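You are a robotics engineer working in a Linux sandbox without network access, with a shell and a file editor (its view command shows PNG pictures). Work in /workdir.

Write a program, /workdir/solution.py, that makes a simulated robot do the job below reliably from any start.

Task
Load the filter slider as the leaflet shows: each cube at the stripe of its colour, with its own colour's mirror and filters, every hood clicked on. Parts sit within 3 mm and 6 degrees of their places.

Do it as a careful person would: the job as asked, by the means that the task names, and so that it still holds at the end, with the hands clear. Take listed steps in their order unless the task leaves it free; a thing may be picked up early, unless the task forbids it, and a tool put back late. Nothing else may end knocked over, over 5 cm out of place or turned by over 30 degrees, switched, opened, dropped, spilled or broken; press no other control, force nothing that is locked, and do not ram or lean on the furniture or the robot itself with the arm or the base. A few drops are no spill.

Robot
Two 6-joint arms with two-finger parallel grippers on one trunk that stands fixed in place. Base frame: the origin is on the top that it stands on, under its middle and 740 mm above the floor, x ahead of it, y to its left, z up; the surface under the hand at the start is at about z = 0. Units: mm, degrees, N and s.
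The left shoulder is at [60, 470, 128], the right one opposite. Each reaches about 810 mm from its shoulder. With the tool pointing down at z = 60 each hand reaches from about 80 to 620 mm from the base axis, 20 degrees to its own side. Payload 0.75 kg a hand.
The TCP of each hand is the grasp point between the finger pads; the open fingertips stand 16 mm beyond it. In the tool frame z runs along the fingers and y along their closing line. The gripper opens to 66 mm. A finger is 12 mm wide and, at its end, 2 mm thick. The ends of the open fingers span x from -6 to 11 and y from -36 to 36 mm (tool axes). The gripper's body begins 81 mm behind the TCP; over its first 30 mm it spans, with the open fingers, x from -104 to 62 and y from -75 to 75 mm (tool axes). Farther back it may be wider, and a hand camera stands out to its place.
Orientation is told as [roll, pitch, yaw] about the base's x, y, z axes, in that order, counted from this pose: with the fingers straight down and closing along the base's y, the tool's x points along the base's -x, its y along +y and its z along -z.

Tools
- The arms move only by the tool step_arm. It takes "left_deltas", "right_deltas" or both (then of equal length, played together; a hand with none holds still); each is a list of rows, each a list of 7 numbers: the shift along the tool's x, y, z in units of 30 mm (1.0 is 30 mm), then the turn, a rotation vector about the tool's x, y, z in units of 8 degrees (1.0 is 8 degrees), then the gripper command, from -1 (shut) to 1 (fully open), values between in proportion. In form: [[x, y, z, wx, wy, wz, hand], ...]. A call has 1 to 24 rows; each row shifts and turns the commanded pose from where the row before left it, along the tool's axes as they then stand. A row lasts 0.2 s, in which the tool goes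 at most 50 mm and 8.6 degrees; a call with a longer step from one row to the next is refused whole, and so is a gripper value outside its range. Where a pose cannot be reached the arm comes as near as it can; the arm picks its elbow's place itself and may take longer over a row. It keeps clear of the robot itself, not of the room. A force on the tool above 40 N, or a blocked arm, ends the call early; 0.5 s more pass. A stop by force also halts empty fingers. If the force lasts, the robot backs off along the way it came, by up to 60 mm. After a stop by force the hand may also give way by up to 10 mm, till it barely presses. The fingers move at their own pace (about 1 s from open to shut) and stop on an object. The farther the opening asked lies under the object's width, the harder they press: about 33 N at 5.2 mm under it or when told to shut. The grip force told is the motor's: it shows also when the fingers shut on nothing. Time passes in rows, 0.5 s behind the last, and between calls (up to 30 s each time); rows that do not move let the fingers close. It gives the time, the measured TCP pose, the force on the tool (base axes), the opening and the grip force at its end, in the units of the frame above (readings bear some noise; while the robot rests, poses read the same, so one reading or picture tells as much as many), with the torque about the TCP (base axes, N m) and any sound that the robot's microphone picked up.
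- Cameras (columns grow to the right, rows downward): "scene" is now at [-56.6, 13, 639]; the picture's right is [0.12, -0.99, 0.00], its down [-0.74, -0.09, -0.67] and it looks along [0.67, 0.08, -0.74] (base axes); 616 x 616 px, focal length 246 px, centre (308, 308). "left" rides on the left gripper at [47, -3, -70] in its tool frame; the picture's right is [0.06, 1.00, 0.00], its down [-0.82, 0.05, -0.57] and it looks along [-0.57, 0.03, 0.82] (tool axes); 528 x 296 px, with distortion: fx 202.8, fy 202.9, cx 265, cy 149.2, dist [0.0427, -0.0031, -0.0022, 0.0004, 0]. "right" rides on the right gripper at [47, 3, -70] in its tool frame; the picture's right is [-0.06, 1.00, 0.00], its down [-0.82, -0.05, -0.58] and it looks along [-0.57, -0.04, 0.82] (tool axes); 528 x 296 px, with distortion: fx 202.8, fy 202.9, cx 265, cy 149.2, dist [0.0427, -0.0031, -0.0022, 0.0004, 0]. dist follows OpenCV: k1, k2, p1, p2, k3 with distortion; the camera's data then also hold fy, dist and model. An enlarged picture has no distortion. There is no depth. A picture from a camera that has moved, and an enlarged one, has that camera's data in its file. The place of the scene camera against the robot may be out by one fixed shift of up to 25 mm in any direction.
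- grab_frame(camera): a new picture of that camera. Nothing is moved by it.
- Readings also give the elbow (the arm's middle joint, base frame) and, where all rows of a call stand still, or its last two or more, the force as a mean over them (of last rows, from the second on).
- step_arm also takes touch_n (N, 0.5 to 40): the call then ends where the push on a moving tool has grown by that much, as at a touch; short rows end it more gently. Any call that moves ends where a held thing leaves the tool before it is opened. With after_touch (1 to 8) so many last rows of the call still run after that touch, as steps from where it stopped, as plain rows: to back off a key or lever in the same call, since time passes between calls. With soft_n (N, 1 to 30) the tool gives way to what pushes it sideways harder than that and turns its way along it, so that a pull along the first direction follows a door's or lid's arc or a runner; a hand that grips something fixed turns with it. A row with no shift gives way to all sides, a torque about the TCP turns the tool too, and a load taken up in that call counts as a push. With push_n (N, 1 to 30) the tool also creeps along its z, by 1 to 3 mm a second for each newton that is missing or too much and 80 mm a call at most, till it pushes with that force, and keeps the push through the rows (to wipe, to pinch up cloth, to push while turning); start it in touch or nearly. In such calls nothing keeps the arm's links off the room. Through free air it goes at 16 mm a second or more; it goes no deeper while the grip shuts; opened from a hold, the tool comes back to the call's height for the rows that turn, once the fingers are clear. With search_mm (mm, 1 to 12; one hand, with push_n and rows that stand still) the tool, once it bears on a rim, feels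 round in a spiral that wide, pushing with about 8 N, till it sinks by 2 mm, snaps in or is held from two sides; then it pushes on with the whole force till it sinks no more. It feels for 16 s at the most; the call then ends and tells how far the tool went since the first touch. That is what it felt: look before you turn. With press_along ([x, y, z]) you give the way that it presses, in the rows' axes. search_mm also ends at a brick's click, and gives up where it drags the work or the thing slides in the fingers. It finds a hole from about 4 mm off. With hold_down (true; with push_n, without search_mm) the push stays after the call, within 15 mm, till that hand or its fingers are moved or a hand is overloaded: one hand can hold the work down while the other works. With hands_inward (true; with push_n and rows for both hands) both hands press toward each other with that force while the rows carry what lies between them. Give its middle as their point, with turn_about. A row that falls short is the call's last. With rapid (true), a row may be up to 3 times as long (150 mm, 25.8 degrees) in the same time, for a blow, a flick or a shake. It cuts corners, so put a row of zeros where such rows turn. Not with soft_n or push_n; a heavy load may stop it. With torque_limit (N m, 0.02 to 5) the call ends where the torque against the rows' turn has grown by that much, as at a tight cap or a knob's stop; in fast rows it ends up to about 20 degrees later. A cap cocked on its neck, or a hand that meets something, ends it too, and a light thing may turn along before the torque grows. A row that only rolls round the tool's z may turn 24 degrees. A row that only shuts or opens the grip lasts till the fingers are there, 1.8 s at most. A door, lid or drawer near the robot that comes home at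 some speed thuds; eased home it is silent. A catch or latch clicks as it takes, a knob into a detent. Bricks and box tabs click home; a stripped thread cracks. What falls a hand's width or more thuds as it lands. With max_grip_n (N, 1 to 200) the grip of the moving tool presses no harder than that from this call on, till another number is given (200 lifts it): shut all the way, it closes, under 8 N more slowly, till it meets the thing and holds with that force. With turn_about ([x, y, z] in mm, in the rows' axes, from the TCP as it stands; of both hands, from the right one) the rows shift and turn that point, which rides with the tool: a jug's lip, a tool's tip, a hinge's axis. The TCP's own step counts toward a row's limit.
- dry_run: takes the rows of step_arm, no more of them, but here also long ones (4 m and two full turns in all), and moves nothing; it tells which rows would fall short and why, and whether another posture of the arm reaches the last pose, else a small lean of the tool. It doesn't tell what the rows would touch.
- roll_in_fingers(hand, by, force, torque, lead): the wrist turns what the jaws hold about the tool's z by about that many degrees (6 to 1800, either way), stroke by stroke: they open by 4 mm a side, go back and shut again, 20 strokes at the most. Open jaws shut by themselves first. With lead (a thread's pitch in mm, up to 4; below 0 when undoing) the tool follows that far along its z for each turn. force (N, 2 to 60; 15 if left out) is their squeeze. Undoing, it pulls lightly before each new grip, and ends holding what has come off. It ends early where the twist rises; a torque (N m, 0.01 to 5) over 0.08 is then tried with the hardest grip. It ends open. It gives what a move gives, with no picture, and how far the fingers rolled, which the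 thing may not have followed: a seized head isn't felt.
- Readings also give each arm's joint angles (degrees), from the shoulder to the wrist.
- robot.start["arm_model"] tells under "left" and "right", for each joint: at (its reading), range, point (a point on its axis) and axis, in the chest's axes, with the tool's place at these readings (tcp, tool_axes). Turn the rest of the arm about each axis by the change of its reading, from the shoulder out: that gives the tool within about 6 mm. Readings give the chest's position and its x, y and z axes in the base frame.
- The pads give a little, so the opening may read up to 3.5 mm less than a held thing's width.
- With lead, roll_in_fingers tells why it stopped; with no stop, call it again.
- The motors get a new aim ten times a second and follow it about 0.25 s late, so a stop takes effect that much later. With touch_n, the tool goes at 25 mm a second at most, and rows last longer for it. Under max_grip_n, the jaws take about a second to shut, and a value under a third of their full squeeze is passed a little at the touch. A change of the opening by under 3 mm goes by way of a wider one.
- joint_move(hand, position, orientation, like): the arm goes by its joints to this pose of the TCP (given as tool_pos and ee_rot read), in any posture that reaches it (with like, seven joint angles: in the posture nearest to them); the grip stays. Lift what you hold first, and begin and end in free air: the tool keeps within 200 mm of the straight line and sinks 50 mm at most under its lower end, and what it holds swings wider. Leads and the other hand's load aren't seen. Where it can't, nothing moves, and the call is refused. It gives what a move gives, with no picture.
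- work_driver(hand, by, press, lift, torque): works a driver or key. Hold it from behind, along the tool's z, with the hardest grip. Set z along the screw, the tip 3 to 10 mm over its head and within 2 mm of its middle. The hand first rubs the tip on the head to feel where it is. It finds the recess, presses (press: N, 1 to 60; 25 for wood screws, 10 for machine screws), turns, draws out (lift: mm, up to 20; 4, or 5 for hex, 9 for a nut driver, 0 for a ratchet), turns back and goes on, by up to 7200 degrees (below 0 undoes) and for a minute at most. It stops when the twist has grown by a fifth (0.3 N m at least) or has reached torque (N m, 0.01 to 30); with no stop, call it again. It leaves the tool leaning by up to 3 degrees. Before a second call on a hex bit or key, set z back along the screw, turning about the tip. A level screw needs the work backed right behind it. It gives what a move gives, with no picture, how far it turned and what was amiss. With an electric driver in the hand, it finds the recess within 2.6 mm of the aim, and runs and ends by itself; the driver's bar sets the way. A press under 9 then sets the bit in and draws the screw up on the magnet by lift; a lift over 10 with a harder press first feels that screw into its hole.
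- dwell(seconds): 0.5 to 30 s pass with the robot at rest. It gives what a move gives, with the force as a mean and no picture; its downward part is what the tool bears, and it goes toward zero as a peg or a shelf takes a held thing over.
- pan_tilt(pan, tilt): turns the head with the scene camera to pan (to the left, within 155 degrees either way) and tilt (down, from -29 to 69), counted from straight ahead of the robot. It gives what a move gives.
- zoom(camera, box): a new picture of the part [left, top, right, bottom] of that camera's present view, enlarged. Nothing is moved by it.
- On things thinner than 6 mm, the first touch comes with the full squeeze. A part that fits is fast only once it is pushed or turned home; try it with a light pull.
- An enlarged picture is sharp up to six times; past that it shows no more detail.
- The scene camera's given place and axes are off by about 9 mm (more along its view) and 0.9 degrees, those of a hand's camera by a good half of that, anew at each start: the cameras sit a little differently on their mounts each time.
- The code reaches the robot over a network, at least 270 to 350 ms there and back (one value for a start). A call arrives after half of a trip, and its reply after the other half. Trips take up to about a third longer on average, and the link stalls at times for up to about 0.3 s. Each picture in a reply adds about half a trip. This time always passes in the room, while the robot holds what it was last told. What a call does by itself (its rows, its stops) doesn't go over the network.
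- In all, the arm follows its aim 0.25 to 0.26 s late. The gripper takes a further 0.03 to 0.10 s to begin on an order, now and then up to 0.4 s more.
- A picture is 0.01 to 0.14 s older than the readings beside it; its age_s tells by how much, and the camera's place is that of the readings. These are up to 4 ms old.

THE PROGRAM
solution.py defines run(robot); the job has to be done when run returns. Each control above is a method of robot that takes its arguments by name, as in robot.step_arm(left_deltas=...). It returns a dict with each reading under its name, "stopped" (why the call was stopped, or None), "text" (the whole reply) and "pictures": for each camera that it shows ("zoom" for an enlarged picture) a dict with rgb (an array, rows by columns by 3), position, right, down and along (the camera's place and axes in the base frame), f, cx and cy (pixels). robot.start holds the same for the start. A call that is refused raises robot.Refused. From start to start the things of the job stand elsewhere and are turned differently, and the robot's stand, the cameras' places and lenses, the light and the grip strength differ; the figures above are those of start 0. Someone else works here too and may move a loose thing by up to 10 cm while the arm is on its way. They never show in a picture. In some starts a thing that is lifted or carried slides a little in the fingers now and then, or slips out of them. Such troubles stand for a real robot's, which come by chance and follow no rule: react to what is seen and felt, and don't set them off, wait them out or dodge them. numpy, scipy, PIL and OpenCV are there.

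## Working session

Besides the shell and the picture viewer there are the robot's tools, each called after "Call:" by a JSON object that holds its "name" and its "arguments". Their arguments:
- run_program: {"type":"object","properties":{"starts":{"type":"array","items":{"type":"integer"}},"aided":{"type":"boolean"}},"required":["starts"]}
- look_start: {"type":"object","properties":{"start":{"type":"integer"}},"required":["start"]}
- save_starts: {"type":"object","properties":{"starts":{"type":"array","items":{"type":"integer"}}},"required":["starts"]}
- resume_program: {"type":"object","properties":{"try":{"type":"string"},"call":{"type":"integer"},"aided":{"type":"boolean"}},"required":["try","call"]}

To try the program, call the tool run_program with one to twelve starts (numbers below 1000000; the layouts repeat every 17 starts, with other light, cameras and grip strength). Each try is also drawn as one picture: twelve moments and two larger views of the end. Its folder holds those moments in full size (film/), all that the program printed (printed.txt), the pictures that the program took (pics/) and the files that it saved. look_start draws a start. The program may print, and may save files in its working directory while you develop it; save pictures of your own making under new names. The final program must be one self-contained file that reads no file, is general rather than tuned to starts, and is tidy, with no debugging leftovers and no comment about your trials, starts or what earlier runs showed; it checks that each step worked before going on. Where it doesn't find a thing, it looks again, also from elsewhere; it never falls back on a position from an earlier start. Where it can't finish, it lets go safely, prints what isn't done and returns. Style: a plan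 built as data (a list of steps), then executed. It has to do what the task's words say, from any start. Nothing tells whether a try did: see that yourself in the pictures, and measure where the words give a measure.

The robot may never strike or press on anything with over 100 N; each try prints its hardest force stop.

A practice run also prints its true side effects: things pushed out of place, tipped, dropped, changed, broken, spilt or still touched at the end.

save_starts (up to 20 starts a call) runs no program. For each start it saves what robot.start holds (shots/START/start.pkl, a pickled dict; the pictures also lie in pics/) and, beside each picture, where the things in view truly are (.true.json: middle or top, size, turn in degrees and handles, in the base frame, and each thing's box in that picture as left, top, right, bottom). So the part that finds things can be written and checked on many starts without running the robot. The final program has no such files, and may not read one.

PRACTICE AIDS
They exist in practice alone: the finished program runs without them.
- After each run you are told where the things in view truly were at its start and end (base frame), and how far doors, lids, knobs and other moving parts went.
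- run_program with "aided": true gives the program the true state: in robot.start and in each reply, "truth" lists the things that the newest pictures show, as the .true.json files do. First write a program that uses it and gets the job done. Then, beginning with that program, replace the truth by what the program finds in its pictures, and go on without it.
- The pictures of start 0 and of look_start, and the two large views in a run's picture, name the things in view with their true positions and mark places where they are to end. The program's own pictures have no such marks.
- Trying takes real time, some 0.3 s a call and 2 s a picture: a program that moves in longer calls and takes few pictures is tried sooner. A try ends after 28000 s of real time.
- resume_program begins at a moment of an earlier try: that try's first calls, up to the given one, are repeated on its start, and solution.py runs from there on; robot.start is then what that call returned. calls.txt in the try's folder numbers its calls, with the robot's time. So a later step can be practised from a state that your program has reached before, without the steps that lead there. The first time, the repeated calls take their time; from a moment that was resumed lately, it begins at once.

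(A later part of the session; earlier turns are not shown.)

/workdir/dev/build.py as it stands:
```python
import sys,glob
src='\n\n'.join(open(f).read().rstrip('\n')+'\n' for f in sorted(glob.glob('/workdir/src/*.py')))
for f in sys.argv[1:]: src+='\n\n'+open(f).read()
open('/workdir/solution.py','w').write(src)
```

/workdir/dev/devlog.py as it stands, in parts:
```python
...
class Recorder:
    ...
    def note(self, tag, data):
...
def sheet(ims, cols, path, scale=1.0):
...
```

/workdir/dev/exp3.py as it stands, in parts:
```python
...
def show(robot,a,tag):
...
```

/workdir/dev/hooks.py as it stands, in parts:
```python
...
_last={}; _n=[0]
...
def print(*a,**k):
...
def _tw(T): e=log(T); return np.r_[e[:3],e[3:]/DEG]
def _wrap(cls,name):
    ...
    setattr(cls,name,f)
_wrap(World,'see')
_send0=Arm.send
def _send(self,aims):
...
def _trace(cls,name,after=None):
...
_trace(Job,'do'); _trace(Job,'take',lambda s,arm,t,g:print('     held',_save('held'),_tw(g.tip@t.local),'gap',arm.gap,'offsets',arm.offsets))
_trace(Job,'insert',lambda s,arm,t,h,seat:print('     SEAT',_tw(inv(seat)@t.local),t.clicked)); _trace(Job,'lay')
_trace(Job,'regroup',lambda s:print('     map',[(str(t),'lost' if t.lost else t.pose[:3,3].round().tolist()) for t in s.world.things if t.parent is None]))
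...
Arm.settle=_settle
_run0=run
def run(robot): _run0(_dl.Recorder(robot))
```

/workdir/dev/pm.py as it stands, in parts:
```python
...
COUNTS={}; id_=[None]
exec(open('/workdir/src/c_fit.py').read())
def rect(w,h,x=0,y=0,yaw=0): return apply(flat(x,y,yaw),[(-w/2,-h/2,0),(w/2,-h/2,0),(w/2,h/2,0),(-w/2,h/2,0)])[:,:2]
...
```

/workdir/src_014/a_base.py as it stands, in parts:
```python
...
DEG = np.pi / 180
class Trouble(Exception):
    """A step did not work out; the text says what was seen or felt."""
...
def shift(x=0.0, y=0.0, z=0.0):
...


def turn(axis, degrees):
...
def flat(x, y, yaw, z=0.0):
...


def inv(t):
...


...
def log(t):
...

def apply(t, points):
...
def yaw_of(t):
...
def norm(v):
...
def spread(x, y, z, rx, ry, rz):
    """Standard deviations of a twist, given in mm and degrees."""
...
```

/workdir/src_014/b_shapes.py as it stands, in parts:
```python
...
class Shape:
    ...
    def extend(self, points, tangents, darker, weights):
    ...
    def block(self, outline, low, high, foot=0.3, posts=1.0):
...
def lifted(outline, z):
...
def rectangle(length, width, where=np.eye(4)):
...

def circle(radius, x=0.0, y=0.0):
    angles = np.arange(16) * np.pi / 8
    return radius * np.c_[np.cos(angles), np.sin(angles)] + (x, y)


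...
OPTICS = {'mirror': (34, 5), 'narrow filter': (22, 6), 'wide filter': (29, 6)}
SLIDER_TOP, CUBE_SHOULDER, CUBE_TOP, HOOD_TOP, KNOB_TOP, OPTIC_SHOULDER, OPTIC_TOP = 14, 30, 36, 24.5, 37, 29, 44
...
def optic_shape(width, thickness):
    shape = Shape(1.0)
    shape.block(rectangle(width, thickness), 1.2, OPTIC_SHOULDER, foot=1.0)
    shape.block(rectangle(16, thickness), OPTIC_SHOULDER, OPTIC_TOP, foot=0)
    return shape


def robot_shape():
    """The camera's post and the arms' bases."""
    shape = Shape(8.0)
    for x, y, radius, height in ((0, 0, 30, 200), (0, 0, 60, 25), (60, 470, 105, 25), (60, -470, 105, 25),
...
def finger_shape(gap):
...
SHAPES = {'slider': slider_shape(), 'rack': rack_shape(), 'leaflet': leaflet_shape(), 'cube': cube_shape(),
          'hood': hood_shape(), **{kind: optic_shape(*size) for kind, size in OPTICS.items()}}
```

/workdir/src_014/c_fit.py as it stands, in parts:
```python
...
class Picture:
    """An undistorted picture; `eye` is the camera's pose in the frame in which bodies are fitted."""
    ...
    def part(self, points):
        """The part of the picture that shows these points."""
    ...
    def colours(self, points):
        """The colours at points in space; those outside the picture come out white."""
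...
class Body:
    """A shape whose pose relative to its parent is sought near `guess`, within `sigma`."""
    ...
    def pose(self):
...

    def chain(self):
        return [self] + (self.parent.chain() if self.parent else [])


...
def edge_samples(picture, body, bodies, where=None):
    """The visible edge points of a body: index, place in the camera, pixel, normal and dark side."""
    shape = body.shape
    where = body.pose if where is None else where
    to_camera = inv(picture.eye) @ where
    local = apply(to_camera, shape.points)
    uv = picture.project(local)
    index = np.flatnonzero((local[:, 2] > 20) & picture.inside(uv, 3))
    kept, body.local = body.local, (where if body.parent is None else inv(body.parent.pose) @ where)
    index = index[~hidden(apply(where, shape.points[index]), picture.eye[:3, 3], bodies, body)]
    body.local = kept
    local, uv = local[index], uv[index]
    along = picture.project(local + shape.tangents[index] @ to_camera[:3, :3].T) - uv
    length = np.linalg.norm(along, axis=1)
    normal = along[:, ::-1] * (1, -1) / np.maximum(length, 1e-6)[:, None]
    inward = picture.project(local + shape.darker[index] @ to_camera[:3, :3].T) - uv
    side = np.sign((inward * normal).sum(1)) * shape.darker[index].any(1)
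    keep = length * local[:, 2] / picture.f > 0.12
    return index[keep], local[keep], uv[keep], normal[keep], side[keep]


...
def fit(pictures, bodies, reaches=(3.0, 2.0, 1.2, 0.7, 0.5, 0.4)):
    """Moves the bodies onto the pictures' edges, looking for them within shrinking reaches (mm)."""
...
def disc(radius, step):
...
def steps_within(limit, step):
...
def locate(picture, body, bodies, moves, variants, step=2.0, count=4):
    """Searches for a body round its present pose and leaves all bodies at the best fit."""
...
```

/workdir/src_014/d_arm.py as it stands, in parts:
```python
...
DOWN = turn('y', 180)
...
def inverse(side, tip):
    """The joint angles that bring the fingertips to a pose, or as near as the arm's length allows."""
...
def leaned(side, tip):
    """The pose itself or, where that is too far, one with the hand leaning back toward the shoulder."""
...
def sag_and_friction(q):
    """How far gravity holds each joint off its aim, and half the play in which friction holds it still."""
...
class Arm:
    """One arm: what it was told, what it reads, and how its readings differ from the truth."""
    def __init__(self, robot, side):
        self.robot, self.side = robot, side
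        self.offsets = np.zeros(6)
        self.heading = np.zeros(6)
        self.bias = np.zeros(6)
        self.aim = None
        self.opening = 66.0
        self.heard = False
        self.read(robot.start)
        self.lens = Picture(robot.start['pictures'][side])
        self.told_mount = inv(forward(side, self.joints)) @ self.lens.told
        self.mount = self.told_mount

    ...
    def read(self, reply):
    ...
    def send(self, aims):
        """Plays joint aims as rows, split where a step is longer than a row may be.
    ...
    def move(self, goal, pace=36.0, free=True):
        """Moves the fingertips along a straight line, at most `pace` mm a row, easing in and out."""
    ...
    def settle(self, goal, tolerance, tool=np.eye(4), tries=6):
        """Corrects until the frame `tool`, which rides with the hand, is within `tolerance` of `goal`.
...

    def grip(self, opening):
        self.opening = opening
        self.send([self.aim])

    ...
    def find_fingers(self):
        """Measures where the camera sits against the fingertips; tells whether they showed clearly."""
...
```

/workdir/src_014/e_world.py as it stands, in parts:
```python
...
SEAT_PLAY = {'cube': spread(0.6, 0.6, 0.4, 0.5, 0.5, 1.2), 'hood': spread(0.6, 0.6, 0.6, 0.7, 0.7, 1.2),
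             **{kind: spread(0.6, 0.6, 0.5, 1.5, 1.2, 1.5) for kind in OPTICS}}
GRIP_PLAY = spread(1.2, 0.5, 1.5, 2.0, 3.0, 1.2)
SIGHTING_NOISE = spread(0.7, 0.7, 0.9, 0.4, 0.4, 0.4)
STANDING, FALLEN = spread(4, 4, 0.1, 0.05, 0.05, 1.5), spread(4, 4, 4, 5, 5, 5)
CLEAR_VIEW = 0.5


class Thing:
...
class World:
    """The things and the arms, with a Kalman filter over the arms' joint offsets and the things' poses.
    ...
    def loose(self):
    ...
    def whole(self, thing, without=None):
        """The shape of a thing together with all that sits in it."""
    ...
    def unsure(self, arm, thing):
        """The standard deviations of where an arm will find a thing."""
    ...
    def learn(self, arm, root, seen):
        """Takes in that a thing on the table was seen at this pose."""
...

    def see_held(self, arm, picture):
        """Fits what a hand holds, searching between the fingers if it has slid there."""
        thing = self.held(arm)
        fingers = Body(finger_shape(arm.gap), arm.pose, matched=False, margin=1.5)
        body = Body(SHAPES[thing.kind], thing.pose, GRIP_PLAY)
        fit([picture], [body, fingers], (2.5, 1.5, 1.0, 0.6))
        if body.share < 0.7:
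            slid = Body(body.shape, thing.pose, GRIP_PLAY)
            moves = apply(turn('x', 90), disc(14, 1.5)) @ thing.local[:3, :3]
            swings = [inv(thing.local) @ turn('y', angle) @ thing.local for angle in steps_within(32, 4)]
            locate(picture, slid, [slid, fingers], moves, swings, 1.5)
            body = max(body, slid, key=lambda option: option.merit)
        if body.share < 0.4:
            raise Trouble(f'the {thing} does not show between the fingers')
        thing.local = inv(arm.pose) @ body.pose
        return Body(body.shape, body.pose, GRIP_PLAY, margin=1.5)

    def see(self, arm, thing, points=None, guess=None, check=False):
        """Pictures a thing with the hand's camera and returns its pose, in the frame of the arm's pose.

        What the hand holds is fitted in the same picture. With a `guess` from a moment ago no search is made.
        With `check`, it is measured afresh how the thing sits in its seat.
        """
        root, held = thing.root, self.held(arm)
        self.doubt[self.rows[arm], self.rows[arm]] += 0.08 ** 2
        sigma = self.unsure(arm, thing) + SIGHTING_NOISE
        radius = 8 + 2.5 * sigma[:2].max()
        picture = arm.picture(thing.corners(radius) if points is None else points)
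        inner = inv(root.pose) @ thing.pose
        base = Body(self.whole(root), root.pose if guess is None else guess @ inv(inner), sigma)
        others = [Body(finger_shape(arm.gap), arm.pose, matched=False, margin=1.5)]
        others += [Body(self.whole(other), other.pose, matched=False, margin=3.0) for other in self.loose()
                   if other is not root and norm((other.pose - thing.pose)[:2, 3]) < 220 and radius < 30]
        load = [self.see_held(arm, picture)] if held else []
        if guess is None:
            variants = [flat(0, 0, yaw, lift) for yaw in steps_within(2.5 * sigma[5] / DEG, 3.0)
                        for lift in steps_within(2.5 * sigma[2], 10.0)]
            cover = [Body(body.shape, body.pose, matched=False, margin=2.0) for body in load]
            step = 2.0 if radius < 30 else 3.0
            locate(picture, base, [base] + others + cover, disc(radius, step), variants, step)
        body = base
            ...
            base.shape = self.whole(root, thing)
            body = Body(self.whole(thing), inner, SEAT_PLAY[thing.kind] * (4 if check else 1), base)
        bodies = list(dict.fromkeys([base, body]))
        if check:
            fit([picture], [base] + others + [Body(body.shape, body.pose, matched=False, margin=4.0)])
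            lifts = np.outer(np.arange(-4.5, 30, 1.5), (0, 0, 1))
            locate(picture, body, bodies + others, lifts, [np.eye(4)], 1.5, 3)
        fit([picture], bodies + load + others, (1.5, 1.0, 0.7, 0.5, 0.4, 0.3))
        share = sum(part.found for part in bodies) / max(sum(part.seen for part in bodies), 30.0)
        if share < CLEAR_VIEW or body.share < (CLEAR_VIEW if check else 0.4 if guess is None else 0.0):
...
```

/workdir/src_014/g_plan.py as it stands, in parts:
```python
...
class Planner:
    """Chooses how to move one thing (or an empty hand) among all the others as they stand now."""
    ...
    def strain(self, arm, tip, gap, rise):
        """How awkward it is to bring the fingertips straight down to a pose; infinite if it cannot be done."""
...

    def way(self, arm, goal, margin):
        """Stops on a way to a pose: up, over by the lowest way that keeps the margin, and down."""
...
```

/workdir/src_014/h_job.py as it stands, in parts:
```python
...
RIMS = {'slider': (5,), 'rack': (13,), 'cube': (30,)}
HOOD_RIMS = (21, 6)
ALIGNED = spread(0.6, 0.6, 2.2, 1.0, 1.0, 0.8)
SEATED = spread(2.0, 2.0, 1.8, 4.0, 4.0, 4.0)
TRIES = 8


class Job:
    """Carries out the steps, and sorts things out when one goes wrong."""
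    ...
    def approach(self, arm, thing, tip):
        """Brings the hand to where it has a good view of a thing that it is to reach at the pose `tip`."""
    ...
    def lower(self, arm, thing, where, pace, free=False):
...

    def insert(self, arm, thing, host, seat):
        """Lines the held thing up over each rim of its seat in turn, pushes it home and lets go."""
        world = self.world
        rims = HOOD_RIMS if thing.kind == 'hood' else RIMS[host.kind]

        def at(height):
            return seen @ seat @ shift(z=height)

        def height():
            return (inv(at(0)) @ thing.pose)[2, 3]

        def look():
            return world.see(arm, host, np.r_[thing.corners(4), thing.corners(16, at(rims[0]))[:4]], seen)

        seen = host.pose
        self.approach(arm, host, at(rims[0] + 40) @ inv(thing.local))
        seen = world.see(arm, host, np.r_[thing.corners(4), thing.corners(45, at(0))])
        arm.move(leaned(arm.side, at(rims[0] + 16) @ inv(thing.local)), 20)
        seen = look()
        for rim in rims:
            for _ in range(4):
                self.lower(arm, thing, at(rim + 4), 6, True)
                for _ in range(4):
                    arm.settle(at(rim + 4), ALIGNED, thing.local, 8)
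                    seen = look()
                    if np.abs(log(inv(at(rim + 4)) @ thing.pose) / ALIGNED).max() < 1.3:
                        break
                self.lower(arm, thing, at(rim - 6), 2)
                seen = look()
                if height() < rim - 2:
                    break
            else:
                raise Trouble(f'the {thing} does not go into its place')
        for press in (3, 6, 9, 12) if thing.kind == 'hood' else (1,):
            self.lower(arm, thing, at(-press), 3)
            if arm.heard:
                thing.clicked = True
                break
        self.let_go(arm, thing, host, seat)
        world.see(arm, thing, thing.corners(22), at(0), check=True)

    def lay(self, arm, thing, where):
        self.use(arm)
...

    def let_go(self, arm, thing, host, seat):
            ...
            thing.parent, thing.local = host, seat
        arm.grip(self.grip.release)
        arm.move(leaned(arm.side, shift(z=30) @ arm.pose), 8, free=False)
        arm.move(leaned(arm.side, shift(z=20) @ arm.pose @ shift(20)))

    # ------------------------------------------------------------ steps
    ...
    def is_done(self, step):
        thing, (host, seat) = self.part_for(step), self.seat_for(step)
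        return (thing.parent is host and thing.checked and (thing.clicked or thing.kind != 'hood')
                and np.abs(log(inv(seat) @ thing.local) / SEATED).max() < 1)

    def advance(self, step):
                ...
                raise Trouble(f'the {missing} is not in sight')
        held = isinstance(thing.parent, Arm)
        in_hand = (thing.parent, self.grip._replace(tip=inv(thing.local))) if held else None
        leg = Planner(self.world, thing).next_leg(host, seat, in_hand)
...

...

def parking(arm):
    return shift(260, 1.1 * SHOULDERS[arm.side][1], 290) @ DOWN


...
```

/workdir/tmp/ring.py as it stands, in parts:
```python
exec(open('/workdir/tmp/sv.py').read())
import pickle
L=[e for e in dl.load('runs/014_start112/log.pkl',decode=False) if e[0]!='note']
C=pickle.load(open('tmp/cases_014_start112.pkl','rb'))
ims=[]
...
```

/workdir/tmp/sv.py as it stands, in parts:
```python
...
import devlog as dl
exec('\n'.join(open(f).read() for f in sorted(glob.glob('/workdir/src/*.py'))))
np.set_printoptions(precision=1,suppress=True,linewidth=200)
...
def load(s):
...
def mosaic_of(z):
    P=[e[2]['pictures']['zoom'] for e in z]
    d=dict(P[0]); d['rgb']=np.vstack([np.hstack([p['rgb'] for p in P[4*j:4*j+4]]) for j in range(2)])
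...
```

View /workdir/tmp/a.png

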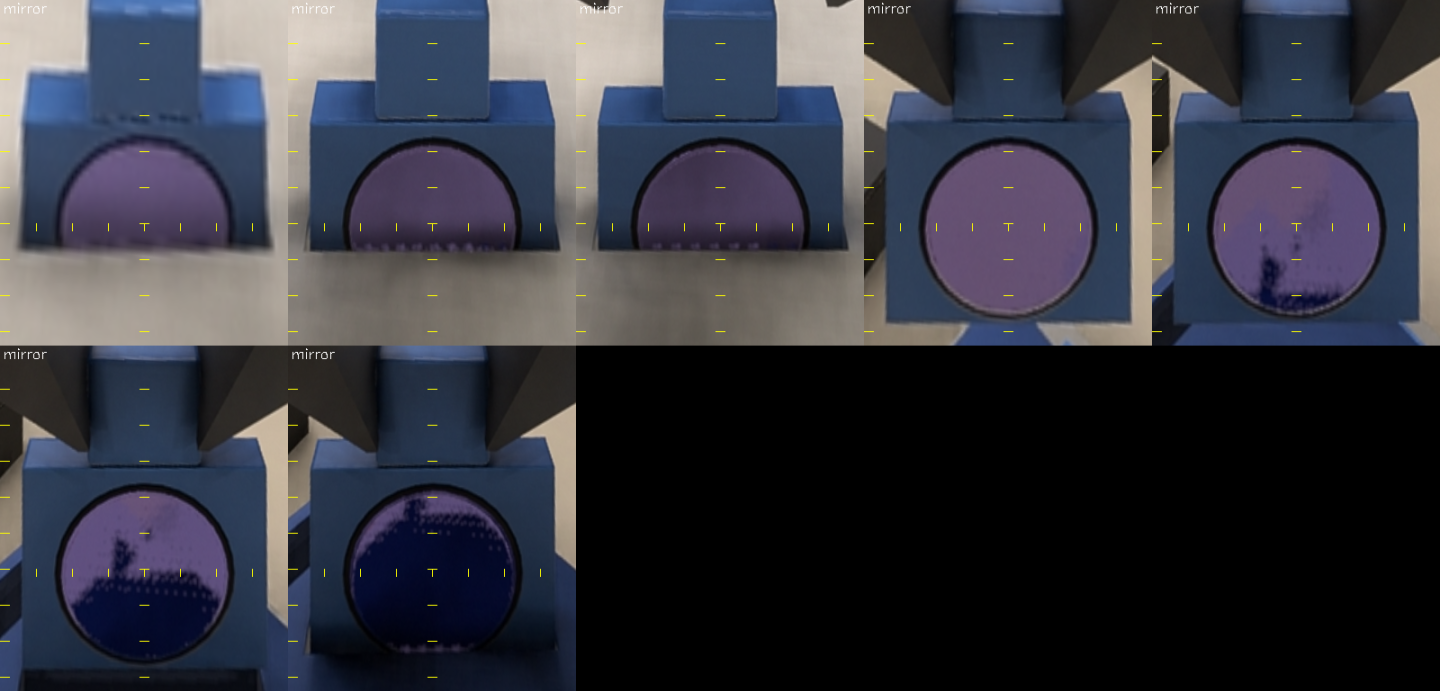

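```bash
cd /workdir && cat > tmp/ring2.py <<'E'
exec(open('/workdir/tmp/sv.py').read())
import pickle
L=[e for e in dl.load('runs/014_start112/log.pkl',decode=False) if e[0]!='note']
C=pickle.load(open('tmp/cases_014_start112.pkl','rb'))
ims=[]
for c in [c for c in C if (c['kind'],c['colour'],c['parent'])==('mirror','blue','rack')][:2]:
    d=dict(L[c['k']][2]['pictures']['zoom']); d['rgb']=cv2.imdecode(d['rgb'],-1); p=Picture(d,c['eye'])
    for i in (-1,0,1):
      for j in (-2,-1,0,1,2):
        best=None
        for kind in OPTICS:
            b=Body(SHAPES[kind],c['pose']@shift(60*i,48*j),spread(1,1,.5,1,1,1)); 
            cover=Body(SHAPES['rack'],c['pose']@shift(60*i,48*j,-5),matched=False)
            fit([p],[b,cover])
            if b.seen>80 and (best is None or b.share>best[0].share): best=(b,kind)
        if not best or best[0].share<.7: continue
        b,kind=best; P=b.pose; e=apply(inv(P),c['eye'][:3,3]); s=np.sign(e[1])
        X,Z=np.meshgrid(np.arange(-20,20,.125),np.arange(46,-2,-.125))
        im=p.colours(apply(P,np.dstack([X,0*X+s*OPTICS[kind][1]/2,Z]))).astype(np.uint8).copy()
        r=min(OPTICS[kind][0],29)/2-2
        for a in range(0,360,15): cv2.circle(im,(int((20+r*np.cos(a*DEG))*8),int((46-14.5-r*np.sin(a*DEG))*8)),1,(255,255,0))
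        cv2.putText(im,kind,(3,14),0,.5,(255,255,255)); ims.append(im)
print(len(ims)); dl.sheet(ims[:15],5,'tmp/a.png',0.9)
E
python tmp/ring2.py
```

```text
7
```

View /workdir/tmp/a.png

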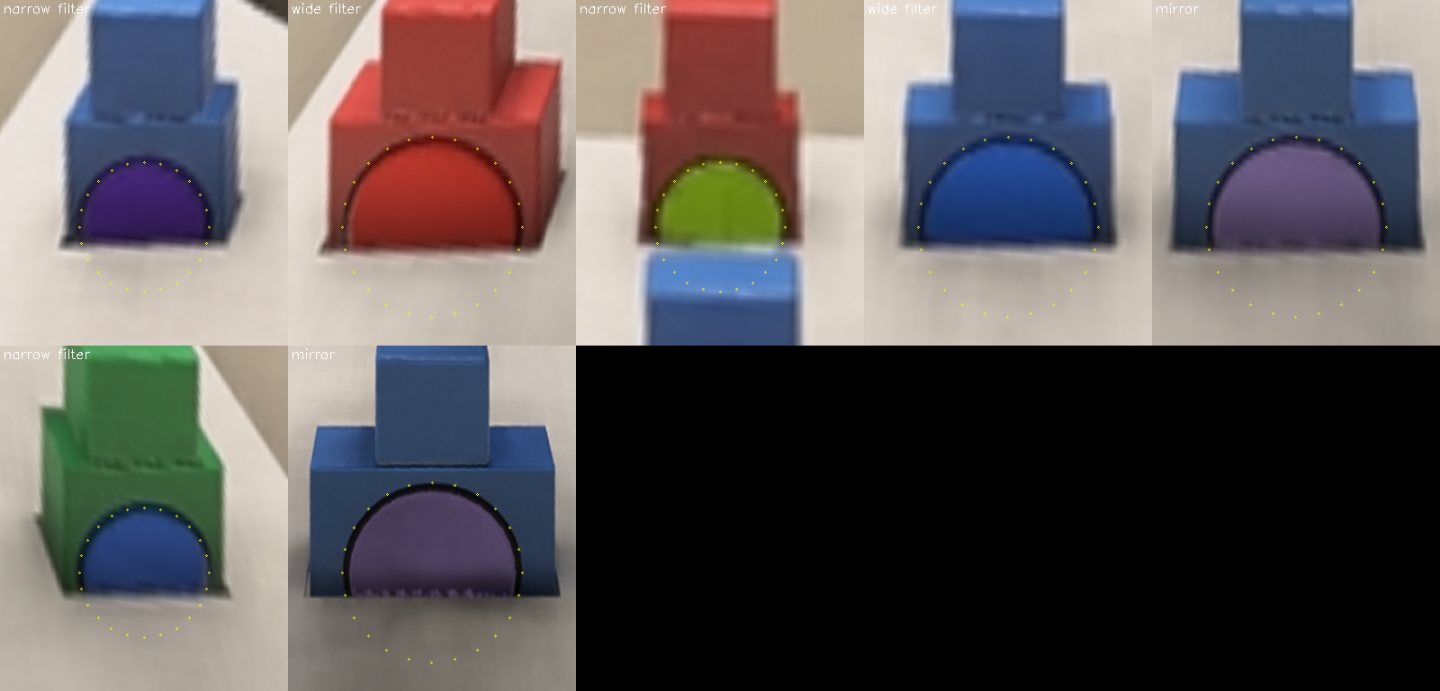

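```bash
cd /workdir && python - <<'E'
import re
def sub(path,a,b,cnt=1):
    s=open(path).read(); assert s.count(a)>=1,(path,a); open(path,'w').write(s.replace(a,b) if cnt==0 else s.replace(a,b,cnt))
sub('src/b_shapes.py','''    shape.block(rectangle(16, thickness), OPTIC_SHOULDER, OPTIC_TOP, foot=0)
    return shape
''','''    shape.block(rectangle(16, thickness), OPTIC_SHOULDER, OPTIC_TOP, foot=0)
    outward = lifted(circle(1.0, count=48), 0)[:, (0, 2, 1)]
    for face in (-thickness / 2, thickness / 2):
        window = min(12.45, width / 2 - 1.55) * outward + (0, face, 14.5)
        shape.extend(window, np.cross(outward, (0, 1, 0)), -outward, 1.0)
    return shape
''')
sub('src/b_shapes.py','''def circle(radius, x=0.0, y=0.0):
    angles = np.arange(16) * np.pi / 8
''','''def circle(radius, x=0.0, y=0.0, count=16):
    angles = np.arange(count) * 2 * np.pi / count
''')
sub('src/c_fit.py','''    side = np.sign((inward * normal).sum(1)) * shape.darker[index].any(1)
    keep = length * local[:, 2] / picture.f > 0.12
    return index[keep], local[keep], uv[keep], normal[keep], side[keep]
''','''    depth, sided, mm = (inward * normal).sum(1), shape.darker[index].any(1), local[:, 2] / picture.f
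    keep = (length * mm > 0.12) & (~sided | (np.abs(depth) * length * mm ** 2 > 0.3))
    return index[keep], local[keep], uv[keep], normal[keep], (np.sign(depth) * sided)[keep]
''')
s=open('src/e_world.py').read()
k=s.index('    def see_held(')
s=s[:k]+'''    def see_held(self, arm, picture):
        """Fits what a hand holds, searching between the fingers if it has slid there."""
        thing = self.held(arm)
        fingers = Body(finger_shape(arm.gap), arm.pose, matched=False, margin=1.5)
        body = Body(SHAPES[thing.kind], thing.pose, GRIP_PLAY)
        fit([picture], [body, fingers], (2.5, 1.5, 1.0, 0.6))
        if body.share < 0.7:
            slid = Body(body.shape, thing.pose, GRIP_PLAY)
            moves = apply(turn('x', 90), disc(14, 1.5)) @ thing.local[:3, :3]
            swings = [inv(thing.local) @ turn('y', angle) @ thing.local for angle in steps_within(32, 4)]
            locate(picture, slid, [slid, fingers], moves, swings, 1.5)
            body = slid if slid.beats(body) else body
        if body.share < 0.4:
            raise Trouble(f'the {thing} does not show between the fingers')
        thing.local = inv(arm.pose) @ body.pose
        return Body(body.shape, body.pose, GRIP_PLAY, margin=1.5)

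    def sight(self, arm, thing, points, guess):
        """A picture of a thing, and bodies: its base, itself, what the hand holds, and what else is in the way.

        The base is searched for, unless there is a `guess` of the thing's pose from a moment ago.
        """
        root = thing.root
        self.doubt[self.rows[arm], self.rows[arm]] += 0.08 ** 2
        sigma = self.unsure(arm, thing) + SIGHTING_NOISE
        radius = 8 + 2.5 * sigma[:2].max()
        picture = arm.picture(thing.corners(radius) if points is None else points)
        inner = inv(root.pose) @ thing.pose
        base = Body(self.whole(root), root.pose if guess is None else guess @ inv(inner), sigma)
        others = [Body(finger_shape(arm.gap), arm.pose, matched=False, margin=1.5)]
        others += [Body(self.whole(other), other.pose, matched=False, margin=3.0) for other in self.loose()
                   if other is not root and norm((other.pose - thing.pose)[:2, 3]) < 220 and radius < 30]
        load = [self.see_held(arm, picture)] if self.held(arm) else []
        if guess is None:
            variants = [flat(0, 0, yaw, lift) for yaw in steps_within(2.5 * sigma[5] / DEG, 3.0)
                        for lift in steps_within(2.5 * sigma[2], 10.0)]
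            cover = [Body(body.shape, body.pose, matched=False, margin=2.0) for body in load]
            step = 2.0 if radius < 30 else 3.0
            locate(picture, base, [base] + others + cover, disc(radius, step), variants, step)
        if thing is root:
            return picture, base, base, load, others
        base.shape = self.whole(root, thing)
        return picture, base, Body(self.whole(thing), inner, SEAT_PLAY[thing.kind], base), load, others

    def see(self, arm, thing, points=None, guess=None):
        """Pictures a thing, with what the hand holds, and returns its pose in the frame of the arm's pose."""
        picture, base, body, load, others = self.sight(arm, thing, points, guess)
        bodies = list(dict.fromkeys([base, body]))
        fit([picture], bodies + load + others, FINE)
        share = sum(part.found for part in bodies) / max(sum(part.seen for part in bodies), 30.0)
        if share < CLEAR_VIEW or (guess is None and body.share < 0.4):
            raise Trouble(f'the {thing} does not show where it was expected')
        in_hand = inv(arm.pose) @ body.pose
        for held in load:
            self.held(arm).local = inv(arm.pose) @ held.pose
        self.learn(arm, thing.root, base.pose)
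        return arm.pose @ in_hand

    def see_seated(self, arm, thing):
        """Pictures a thing in its seat; returns its pose against where it should be, or None if it does not show."""
        picture, base, body, _, others = self.sight(arm, thing, thing.corners(30), None)
        fit([picture], [base, Body(body.shape, body.pose, matched=False, margin=3.0)] + others, FINE)
        if base.share < CLEAR_VIEW:
            raise Trouble(f'the {thing.root} does not show where it was expected')
        base.sigma, base.matched = None, False
        raised = Body(body.shape, body.guess, body.sigma * (1.5, 1.5, 4, 3, 3, 1), base)
        locate(picture, raised, [raised, base] + others, np.outer(np.arange(3, 31, 1.5), (0, 0, 1)), [np.eye(4)], 1.5)
        fit([picture], [body, base] + others, FINE)
        self.learn(arm, thing.root, base.pose)
        best = raised if raised.beats(body) else body
        return inv(body.guess) @ best.local if best.share > CLEAR_VIEW else None
'''
s=s.replace("CLEAR_VIEW = 0.5\n","CLEAR_VIEW = 0.5\nFINE = (1.5, 1.0, 0.7, 0.5, 0.4, 0.3)\n")
open('src/e_world.py','w').write(s)
sub('src/c_fit.py','''    def chain(self):''','''    def beats(self, other):
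        """Whether the picture speaks clearly more for this body than for another."""
        return self.found > 1.15 * other.found and self.share > other.share + 0.08

    def chain(self):''')
sub('src/d_arm.py','''        self.heard = False
        for part in''','''        for part in''')
sub('src/d_arm.py','''    def grip(self, opening):''','''    def relax(self):
        """Aims at where the arm is, so that it presses on nothing."""
        self.heading, self.bias = np.zeros(6), np.zeros(6)
        self.send([self.joints + sag_and_friction(self.joints)[0]])

    def grip(self, opening):''')
sub('src/g_plan.py','''    def way(self, arm, goal, margin):''','''    def viewpoints(self, thing):
        """Empty hands and poses from which a thing shows obliquely: the handiest from each of four sides."""
        corners, best = thing.corners(), []
        for yaw in yaw_of(thing.pose) + np.arange(45, 360, 90):
            options = []
            for arm, tilt in itertools.product(self.world.arms, (0, -15, 15, -30, 30)):
                tip = flat(*corners.mean(0)[:2], yaw, corners[:, 2].max() + 30) @ turn('y', tilt) @ DOWN @ shift(35)
                effort = np.abs(inverse(arm.side, tip) - arm.joints) @ (3, 1, 1, 1, 1, 1) / 120
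                options.append((np.inf if self.world.held(arm) else self.strain(arm, tip, 66, 0) + effort, arm, tip))
            best.append(min(options, key=lambda option: option[0]))
        return [(arm, tip) for cost, arm, tip in sorted(best, key=lambda option: option[0]) if cost < np.inf]

    def way(self, arm, goal, margin):''')
s=open('src/h_job.py').read()
a=s.index('    def insert('); b=s.index('    def lay(')
s=s[:a]+'''    def insert(self, arm, thing, host, seat):
        """Lines the held thing up over each rim of its seat in turn, pushes it home and lets go."""
        world = self.world
        rims = HOOD_RIMS if thing.kind == 'hood' else RIMS[host.kind]

        def at(height, aside=(0, 0)):
            return seen @ seat @ shift(*aside, height)

        def look():
            return world.see(arm, host, np.r_[thing.corners(4), thing.corners(16, at(rims[0]))[:4]], seen)

        seen = host.pose
        self.approach(arm, host, at(rims[0] + 40) @ inv(thing.local))
        seen = world.see(arm, host, np.r_[thing.corners(4), thing.corners(45, at(0))])
        arm.move(leaned(arm.side, at(rims[0] + 16) @ inv(thing.local)), 20)
        seen, arm.heard = look(), False
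        for rim in rims:
            drift = np.zeros(2)
            for nudge in NUDGES:
                aside = nudge - drift
                self.lower(arm, thing, at(rim + 4, aside), 6, True)
                for _ in range(4):
                    arm.settle(at(rim + 4, aside), ALIGNED, thing.local, 8)
                    seen = look()
                    if np.abs(log(inv(at(rim + 4, aside)) @ thing.pose) / ALIGNED).max() < 1.3:
                        break
                self.lower(arm, thing, at(rim - 6, aside), 2)
                seen = look()
                reached = (inv(at(0, aside)) @ thing.pose)[:3, 3]
                if reached[2] < rim - 2:
                    break
                drift = np.clip(0.6 * reached[:2], -1.2, 1.2)
            else:
                raise Trouble(f'the {thing} does not go into its place')
        for press in (3, 6, 9, 12) if thing.kind == 'hood' else (1,):
            self.lower(arm, thing, at(-press), 3)
            if arm.heard:
                break
        thing.clicked = arm.heard
        self.let_go(arm, thing, host, seat)

'''+s[b:]
s=s.replace('''        arm.grip(self.grip.release)
        arm.move(leaned(arm.side, shift(z=30) @ arm.pose), 8, free=False)
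        arm.move(leaned(arm.side, shift(z=20) @ arm.pose @ shift(20)))
''','''        arm.relax()
        arm.grip(self.grip.release)
        arm.move(leaned(arm.side, shift(z=36) @ arm.pose), 8, free=False)

    def inspect(self, thing):
        """Looks at a thing that was put in its seat, from other sides too if it does not seem to be home."""
        sightings = []
        for arm, tip in Planner(self.world).viewpoints(thing)[:3]:
            arm.opening = 66.0
            self.approach(arm, thing, tip)
            off = self.world.see_seated(arm, thing)
            if off is not None and is_small(off):
                thing.checked = True
                return
            sightings += [] if off is None else [off]
        if len(sightings) < 2:
            thing.parent, thing.local, thing.lost = None, thing.pose, True
            raise Trouble(f'the {thing} does not show in its seat')
        thing.local, thing.checked = thing.local @ sightings[-1], True
''')
s=s.replace('''        return (thing.parent is host and thing.checked and (thing.clicked or thing.kind != 'hood')
                and np.abs(log(inv(seat) @ thing.local) / SEATED).max() < 1)
''','''        return (thing.parent is host and thing.checked and (thing.clicked or thing.kind != 'hood')
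                and is_small(inv(seat) @ thing.local))
''')
s=s.replace('''        held = isinstance(thing.parent, Arm)
''','''        if thing.parent is host and not thing.checked:
            return self.inspect(thing)
        held = isinstance(thing.parent, Arm)
''')
s=s.replace("TRIES = 8\n","NUDGES = np.array([(0, 0), (0, 0), (1, 0), (-1, 0), (0, 0.8), (0, -0.8)])\nTRIES = 12\n")
s=s.replace("def parking(arm):",'''def is_small(offset):
    return np.abs(log(offset) / SEATED).max() < 1


def parking(arm):''')
open('src/h_job.py','w').write(s)

# hooks
s=open('dev/hooks.py').read()
s=s.replace("_wrap(World,'see')\n",'''def _snap(w):
    ix=lambda o:None if o is None else ('arm',w.arms.index(o)) if isinstance(o,Arm) else 'chart' if o is w.chart else w.things.index(o)
    return dict(arms=[{k:copy.deepcopy(v) for k,v in vars(a).items() if k not in('robot','lens','reply')} for a in w.arms],
        things=[dict(vars(t),parent=ix(t.parent)) for t in w.things],rows=[(ix(o),r) for o,r in w.rows.items()],doubt=w.doubt.copy(),chart=w.chart.local,pockets=w.pockets)
def _case(cls,name):
    f0=getattr(cls,name)
    def f(self,arm,thing,*a):
        self.robot.note('case',dict(fn=name,n=_n[0]+1,world=_snap(self),arm=self.arms.index(arm),thing=self.things.index(thing),args=a))
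        r=f0(self,arm,thing,*a)
        if name=='see_seated': print('     SEAT',None if r is None else _tw(r),thing.clicked,_last.get('beats'))
        return r
    setattr(cls,name,f)
_beats0=Body.beats
def _beats(self,o):
    _last['beats']='%d/%d vs %d/%d'%(self.found,self.seen,o.found,o.seen); return _beats0(self,o)
Body.beats=_beats
_held0=World.see_held
def _held(self,arm,picture):
    t=self.held(arm); b=t.local; _last['beats']=None
    try: return _held0(self,arm,picture)
    finally:
        d=_tw(inv(b)@t.local)
        if _last['beats'] or np.abs(d).max()>1.5: print('       HELD change',d,_last['beats'])
World.see_held=_held
for _m in ('see','see_seated'): _case(World,_m); _wrap(World,_m)
''')
s=s.replace('''_trace(Job,'insert',lambda s,arm,t,h,seat:print('     SEAT',_tw(inv(seat)@t.local),t.clicked)); _trace(Job,'lay')''','''_trace(Job,'insert'); _trace(Job,'lay'); _trace(Job,'inspect')''')
s=s.replace("_run0=run\n",'''_do1=Job.do
def _do(self,step):
    ok=_do1(self,step)
    if not ok: print('FAILED',step)
    return ok or (step.kind!='cube' and not any(self.world.held(a) for a in self.world.arms))
Job.do=_do
_run0=run
''')
open('dev/hooks.py','w').write(s)
E
cat > tmp/ff.py <<'E'
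# find_fingers regression on recorded pictures
exec(open('/workdir/tmp/sv.py').read())
for s in (102,105,108,112):
    L=[e for e in dl.load('runs/014_start%d/log.pkl'%s,decode=False)[:60] if e[0]!='note']
    st=L[0][2]
    for p in st['pictures'].values(): p['rgb']=cv2.imdecode(p['rgb'],-1)
    for k,e in enumerate(L):
        if e[0]=='zoom' and e[1]['camera']!='scene' and e[1]['box'][0]==155:
            class R:
                start=st
                def zoom(s,**kw): d=dict(e[2]['pictures']['zoom']); d['rgb']=cv2.imdecode(d['rgb'],-1); return {'pictures':{'zoom':d}}
            a=Arm(R(),e[1]['camera']); a.read(L[k-1][2]); a.grip=lambda o:None
            b=Body(finger_shape(a.gap),np.eye(4)); ok=a.find_fingers(); p=a.picture(box=[155,80,375,203]); p.eye=a.mount
            print(s,a.side,ok,log(inv(a.told_mount)@a.mount)[:3],len(edge_samples(p,b,[b])[0]))
E
python tmp/ff.py; sed 's#/workdir/src/#/workdir/src_014/#' tmp/sv.py > tmp/sv14.py; sed 's#tmp/sv.py#tmp/sv14.py#' tmp/ff.py > tmp/ff14.py; python tmp/ff14.py
```

```text
102 left True [-0.8  3.2  2.1] 94
102 right True [ 5.  -4.6 -0.3] 82
105 left True [ -4.8  -0.8 -14.6] 96
105 right True [-0.2  1.1  3.6] 91
108 left True [-3.4  0.6 -4.1] 94
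108 right True [-4.   0.7  5.6] 88
112 left True [ 0.3 -2.8  5.9] 81
112 right True [-5.8  2.2  2.9] 94
102 left True [-0.8  3.2  2.1] 94
102 right True [ 5.  -4.6 -0.3] 82
105 left True [ -4.8  -0.8 -14.6] 96
105 right True [-0.2  1.1  3.6] 91
108 left True [-3.4  0.6 -4.1] 94
108 right True [-4.   0.7  5.6] 88
112 left True [ 0.3 -2.8  5.9] 81
112 right True [-5.8  2.2  2.9] 94
```

```bash
cd /workdir && python dev/build.py dev/hooks.py && python -c "import solution"
```

```text
(no output)
```

Call:
{"name": "run_program", "arguments": {"starts": [200,201,202,203,205,206], "aided": true}}

```text
start 200: the program ran to its end; ended at 1239 s after 593 calls; force stops 0; side effects: none; picture: runs/015_start200/film.png
truly, at the start (base frame, mm): filter slider middle [318.0, 117.0, 13.0], turned -81.0 degrees; filter cube middle [422.0, -206.0, 18.0], turned -91.0 degrees; mirror middle [385.0, 368.0, 27.0], turned -71.0 degrees; narrow filter middle [450.0, 327.0, 27.0], turned -71.0 degrees; wide filter middle [430.0, 384.0, 27.0], turned -71.0 degrees; filter cube middle [213.0, -364.0, 18.0], turned 27.0 degrees; mirror middle [495.0, 343.0, 27.0], turned -71.0 degrees; narrow filter middle [365.0, 425.0, 27.0], turned -71.0 degrees; wide filter middle [455.0, 457.0, 27.0], turned -71.0 degrees; filter cube middle [289.0, -101.0, 18.0], turned -145.0 degrees; mirror middle [410.0, 441.0, 27.0], turned -71.0 degrees; narrow filter middle [475.0, 400.0, 27.0], turned -71.0 degrees; wide filter middle [404.0, 312.0, 27.0], turned -71.0 degrees; light hood middle [450.0, 54.0, 19.0], turned -46.0 degrees; light hood middle [537.0, -225.0, 19.0], turned 57.0 degrees; light hood middle [444.0, -388.0, 19.0], turned -53.0 degrees
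truly, at the end (base frame, mm): filter slider middle [318.0, 117.0, 13.0], turned -81.0 degrees; filter cube middle [309.0, 208.0, 27.0], turned -81.0 degrees; mirror middle [306.0, 203.0, 37.0], turned 54.0 degrees; narrow filter middle [306.0, 226.0, 37.0], turned -170.0 degrees; wide filter middle [328.0, 210.0, 37.0], turned 100.0 degrees; filter cube middle [322.0, 131.0, 27.0], turned -80.0 degrees; mirror middle [319.0, 126.0, 37.0], turned 55.0 degrees; narrow filter middle [319.0, 149.0, 37.0], turned -169.0 degrees; wide filter middle [341.0, 133.0, 37.0], turned 100.0 degrees; filter cube middle [335.0, 54.0, 27.0], turned -81.0 degrees; mirror middle [332.0, 49.0, 37.0], turned 55.0 degrees; wide filter middle [353.0, 56.0, 37.0], turned 101.0 degrees; light hood middle [335.0, 54.0, 58.0], turned -170.0 degrees; light hood middle [322.0, 131.0, 58.0], turned -80.0 degrees; light hood middle [309.0, 208.0, 58.0], turned -171.0 degrees; optics holder middle [428.0, 384.0, 9.0], turned -70.0 degrees
t=850 red hood: the hood does not show where it was expected

start 201: the program ran to its end; ended at 1189 s after 579 calls; force stops 0; side effects: none; picture: runs/015_start201/film.png
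truly, at the start (base frame, mm): filter slider middle [300.0, 3.0, 13.0], turned -78.0 degrees; filter cube middle [293.0, -321.0, 18.0], turned 35.0 degrees; mirror middle [339.0, 287.0, 27.0], turned -108.0 degrees; narrow filter middle [366.0, 215.0, 27.0], turned -108.0 degrees; wide filter middle [385.0, 272.0, 27.0], turned -108.0 degrees; filter cube middle [215.0, -429.0, 18.0], turned -91.0 degrees; mirror middle [411.0, 200.0, 27.0], turned -108.0 degrees; narrow filter middle [358.0, 344.0, 27.0], turned -108.0 degrees; wide filter middle [449.0, 314.0, 27.0], turned -108.0 degrees; filter cube middle [235.0, -221.0, 18.0], turned 173.0 degrees; mirror middle [403.0, 329.0, 27.0], turned -108.0 degrees; narrow filter middle [430.0, 257.0, 27.0], turned -108.0 degrees; wide filter middle [320.0, 230.0, 27.0], turned -108.0 degrees; light hood middle [436.0, -132.0, 19.0], turned -65.0 degrees; light hood middle [390.0, -290.0, 19.0], turned 87.0 degrees; light hood middle [445.0, -370.0, 19.0], turned -75.0 degrees
truly, at the end (base frame, mm): filter slider middle [300.0, 3.0, 13.0], turned -78.0 degrees; filter cube middle [288.0, 93.0, 27.0], turned -78.0 degrees; mirror middle [285.0, 89.0, 37.0], turned 57.0 degrees; narrow filter middle [284.0, 111.0, 37.0], turned -168.0 degrees; wide filter middle [306.0, 96.0, 37.0], turned 101.0 degrees; filter cube middle [303.0, 16.0, 27.0], turned -78.0 degrees; mirror middle [301.0, 12.0, 37.0], turned 57.0 degrees; narrow filter middle [299.0, 35.0, 37.0], turned -168.0 degrees; wide filter middle [322.0, 20.0, 37.0], turned 102.0 degrees; filter cube middle [319.0, -60.0, 27.0], turned -78.0 degrees; mirror middle [317.0, -64.0, 37.0], turned 57.0 degrees; narrow filter middle [315.0, -42.0, 37.0], turned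 -168.0 degrees; wide filter middle [337.0, -56.0, 37.0], turned 102.0 degrees; light hood middle [319.0, -60.0, 58.0], turned -168.0 degrees; light hood middle [303.0, 16.0, 58.0], turned -78.0 degrees; light hood middle [288.0, 93.0, 58.0], turned -167.0 degrees
t=985 green hood: the green cube does not show where it was expected

start 202: the program ran to its end; ended at 1581 s after 862 calls; force stops 0; side effects: fs hood red is still touched; picture: runs/015_start202/film.png
truly, at the start (base frame, mm): filter slider middle [288.0, 9.0, 13.0], turned -170.0 degrees; filter cube middle [268.0, -235.0, 18.0], turned 11.0 degrees; mirror middle [196.0, 213.0, 27.0], turned -61.0 degrees; narrow filter middle [267.0, 183.0, 27.0], turned -61.0 degrees; wide filter middle [238.0, 235.0, 27.0], turned -61.0 degrees; filter cube middle [374.0, -303.0, 18.0], turned -96.0 degrees; mirror middle [309.0, 206.0, 27.0], turned -61.0 degrees; narrow filter middle [167.0, 265.0, 27.0], turned -61.0 degrees; wide filter middle [252.0, 311.0, 27.0], turned -61.0 degrees; filter cube middle [285.0, -128.0, 18.0], turned -102.0 degrees; mirror middle [210.0, 288.0, 27.0], turned -61.0 degrees; narrow filter middle [280.0, 258.0, 27.0], turned -61.0 degrees; wide filter middle [225.0, 160.0, 27.0], turned -61.0 degrees; light hood middle [428.0, -118.0, 19.0], turned -130.0 degrees; light hood middle [503.0, -274.0, 19.0], turned 121.0 degrees; light hood middle [302.0, -420.0, 19.0], turned 0.0 degrees
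truly, at the end (base frame, mm): filter slider middle [288.0, 9.0, 13.0], turned -170.0 degrees; filter cube middle [379.0, 18.0, 27.0], turned -170.0 degrees; narrow filter middle [397.0, 22.0, 37.0], turned 100.0 degrees; filter cube middle [302.0, 5.0, 27.0], turned -170.0 degrees; mirror middle [298.0, 7.0, 37.0], turned -35.0 degrees; wide filter middle [306.0, -13.0, 37.0], turned 10.0 degrees; filter cube middle [225.0, -8.0, 27.0], turned -170.0 degrees; narrow filter middle [244.0, -5.0, 37.0], turned 101.0 degrees; light hood middle [225.0, -8.0, 58.0], turned 10.0 degrees; light hood middle [302.0, 5.0, 58.0], turned -80.0 degrees; light hood middle [255.0, -515.0, 299.0], turned -90.0 degrees; optics holder middle [238.0, 235.0, 9.0], turned -61.0 degrees
t=262 red mirror: the red mirror does not show where it was expected
t=1026 green hood: the green cube does not show where it was expected
t=1162 blue hood: the blue cube does not show where it was expected
t=1198 blue hood: the blue cube does not show where it was expected
t=1235 blue hood: the blue cube does not show where it was expected
t=1273 blue hood: the blue cube does not show where it was expected
t=1310 blue hood: the blue cube does not show where it was expected
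t=1347 blue hood: the blue cube does not show where it was expected
t=1384 blue hood: the blue cube does not show where it was expected
t=1458 blue hood: the blue cube does not show where it was expected
t=1495 blue hood: the blue cube does not show where it was expected
t=1532 blue hood: the blue cube does not show where it was expected
t=1568 blue hood: the blue cube does not show where it was expected
t=1568 FAILED Step(kind='hood', colour='blue')
t=1568 Not done: blue hood

start 203: the program ran to its end; ended at 1128 s after 550 calls; force stops 0; side effects: none; picture: runs/015_start203/film.png
truly, at the start (base frame, mm): filter slider middle [261.0, 50.0, 13.0], turned -91.0 degrees; filter cube middle [174.0, -152.0, 18.0], turned 0.0 degrees; mirror middle [163.0, 328.0, 27.0], turned -112.0 degrees; narrow filter middle [186.0, 254.0, 27.0], turned -112.0 degrees; wide filter middle [208.0, 310.0, 27.0], turned -112.0 degrees; filter cube middle [239.0, -304.0, 18.0], turned -51.0 degrees; mirror middle [230.0, 237.0, 27.0], turned -112.0 degrees; narrow filter middle [185.0, 383.0, 27.0], turned -112.0 degrees; wide filter middle [275.0, 348.0, 27.0], turned -112.0 degrees; filter cube middle [328.0, -178.0, 18.0], turned -172.0 degrees; mirror middle [230.0, 366.0, 27.0], turned -112.0 degrees; narrow filter middle [252.0, 292.0, 27.0], turned -112.0 degrees; wide filter middle [141.0, 272.0, 27.0], turned -112.0 degrees; light hood middle [372.0, -46.0, 19.0], turned 169.0 degrees; light hood middle [448.0, -179.0, 19.0], turned 97.0 degrees; light hood middle [330.0, -269.0, 19.0], turned -77.0 degrees
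truly, at the end (base frame, mm): filter slider middle [261.0, 50.0, 13.0], turned -91.0 degrees; filter cube middle [269.0, 140.0, 27.0], turned -91.0 degrees; filter cube middle [267.0, 63.0, 27.0], turned -91.0 degrees; filter cube middle [266.0, -15.0, 27.0], turned -91.0 degrees; light hood middle [266.0, -15.0, 58.0], turned -1.0 degrees; light hood middle [267.0, 63.0, 58.0], turned -1.0 degrees; light hood middle [269.0, 140.0, 58.0], turned 179.0 degrees; optics holder middle [208.0, 310.0, 9.0], turned -112.0 degrees

start 205: the program ran to its end; ended at 1447 s after 778 calls; force stops 0; side effects: none; picture: runs/015_start205/film.png
truly, at the start (base frame, mm): filter slider middle [240.0, 130.0, 13.0], turned 176.0 degrees; filter cube middle [258.0, -187.0, 18.0], turned -172.0 degrees; mirror middle [156.0, 299.0, 27.0], turned -70.0 degrees; narrow filter middle [222.0, 259.0, 27.0], turned -70.0 degrees; wide filter middle [201.0, 316.0, 27.0], turned -70.0 degrees; filter cube middle [219.0, -343.0, 18.0], turned -53.0 degrees; mirror middle [267.0, 276.0, 27.0], turned -70.0 degrees; narrow filter middle [135.0, 355.0, 27.0], turned -70.0 degrees; wide filter middle [225.0, 388.0, 27.0], turned -70.0 degrees; filter cube middle [169.0, -17.0, 18.0], turned 17.0 degrees; mirror middle [180.0, 372.0, 27.0], turned -70.0 degrees; narrow filter middle [246.0, 332.0, 27.0], turned -70.0 degrees; wide filter middle [177.0, 243.0, 27.0], turned -70.0 degrees; light hood middle [259.0, -58.0, 19.0], turned -1.0 degrees; light hood middle [459.0, -108.0, 19.0], turned -102.0 degrees; light hood middle [342.0, -321.0, 19.0], turned -112.0 degrees
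truly, at the end (base frame, mm): filter slider middle [240.0, 130.0, 13.0], turned 176.0 degrees; filter cube middle [331.0, 117.0, 27.0], turned 176.0 degrees; filter cube middle [253.0, 122.0, 27.0], turned 176.0 degrees; mirror middle [250.0, 126.0, 37.0], turned -49.0 degrees; filter cube middle [175.0, 128.0, 27.0], turned 176.0 degrees; light hood middle [175.0, 128.0, 58.0], turned 176.0 degrees; light hood middle [253.0, 122.0, 58.0], turned 86.0 degrees; light hood middle [331.0, 117.0, 58.0], turned -4.0 degrees; optics holder middle [201.0, 316.0, 9.0], turned -70.0 degrees
t=69 red cube: the red cube does not show where it was expected
t=996 blue wide filter: the blue wide filter does not go into its place
t=1031 blue wide filter: the rack does not show where it was expected
t=1257 green hood: the green cube does not show where it was expected

start 206: the program ran to its end; ended at 1215 s after 588 calls; force stops 0; side effects: none; picture: runs/015_start206/film.png
truly, at the start (base frame, mm): filter slider middle [252.0, 0.0, 13.0], turned -178.0 degrees; filter cube middle [229.0, -263.0, 18.0], turned 156.0 degrees; mirror middle [185.0, 298.0, 27.0], turned -82.0 degrees; narrow filter middle [241.0, 246.0, 27.0], turned -82.0 degrees; wide filter middle [233.0, 305.0, 27.0], turned -82.0 degrees; filter cube middle [214.0, -426.0, 18.0], turned -68.0 degrees; mirror middle [289.0, 253.0, 27.0], turned -82.0 degrees; narrow filter middle [177.0, 358.0, 27.0], turned -82.0 degrees; wide filter middle [272.0, 371.0, 27.0], turned -82.0 degrees; filter cube middle [126.0, -153.0, 18.0], turned -125.0 degrees; mirror middle [224.0, 364.0, 27.0], turned -82.0 degrees; narrow filter middle [280.0, 312.0, 27.0], turned -82.0 degrees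; wide filter middle [194.0, 239.0, 27.0], turned -82.0 degrees; light hood middle [281.0, -172.0, 19.0], turned 4.0 degrees; light hood middle [351.0, -274.0, 19.0], turned -125.0 degrees; light hood middle [495.0, -340.0, 19.0], turned -88.0 degrees
truly, at the end (base frame, mm): filter slider middle [253.0, 0.0, 13.0], turned -178.0 degrees; filter cube middle [344.0, -4.0, 27.0], turned -178.0 degrees; filter cube middle [266.0, -6.0, 27.0], turned -179.0 degrees; filter cube middle [188.0, -8.0, 27.0], turned -178.0 degrees; light hood middle [188.0, -8.0, 58.0], turned -178.0 degrees; light hood middle [266.0, -6.0, 58.0], turned 1.0 degrees; light hood middle [344.0, -4.0, 58.0], turned 92.0 degrees; optics holder middle [233.0, 305.0, 9.0], turned -82.0 degrees
t=266 red mirror: the red mirror does not show where it was expected
```

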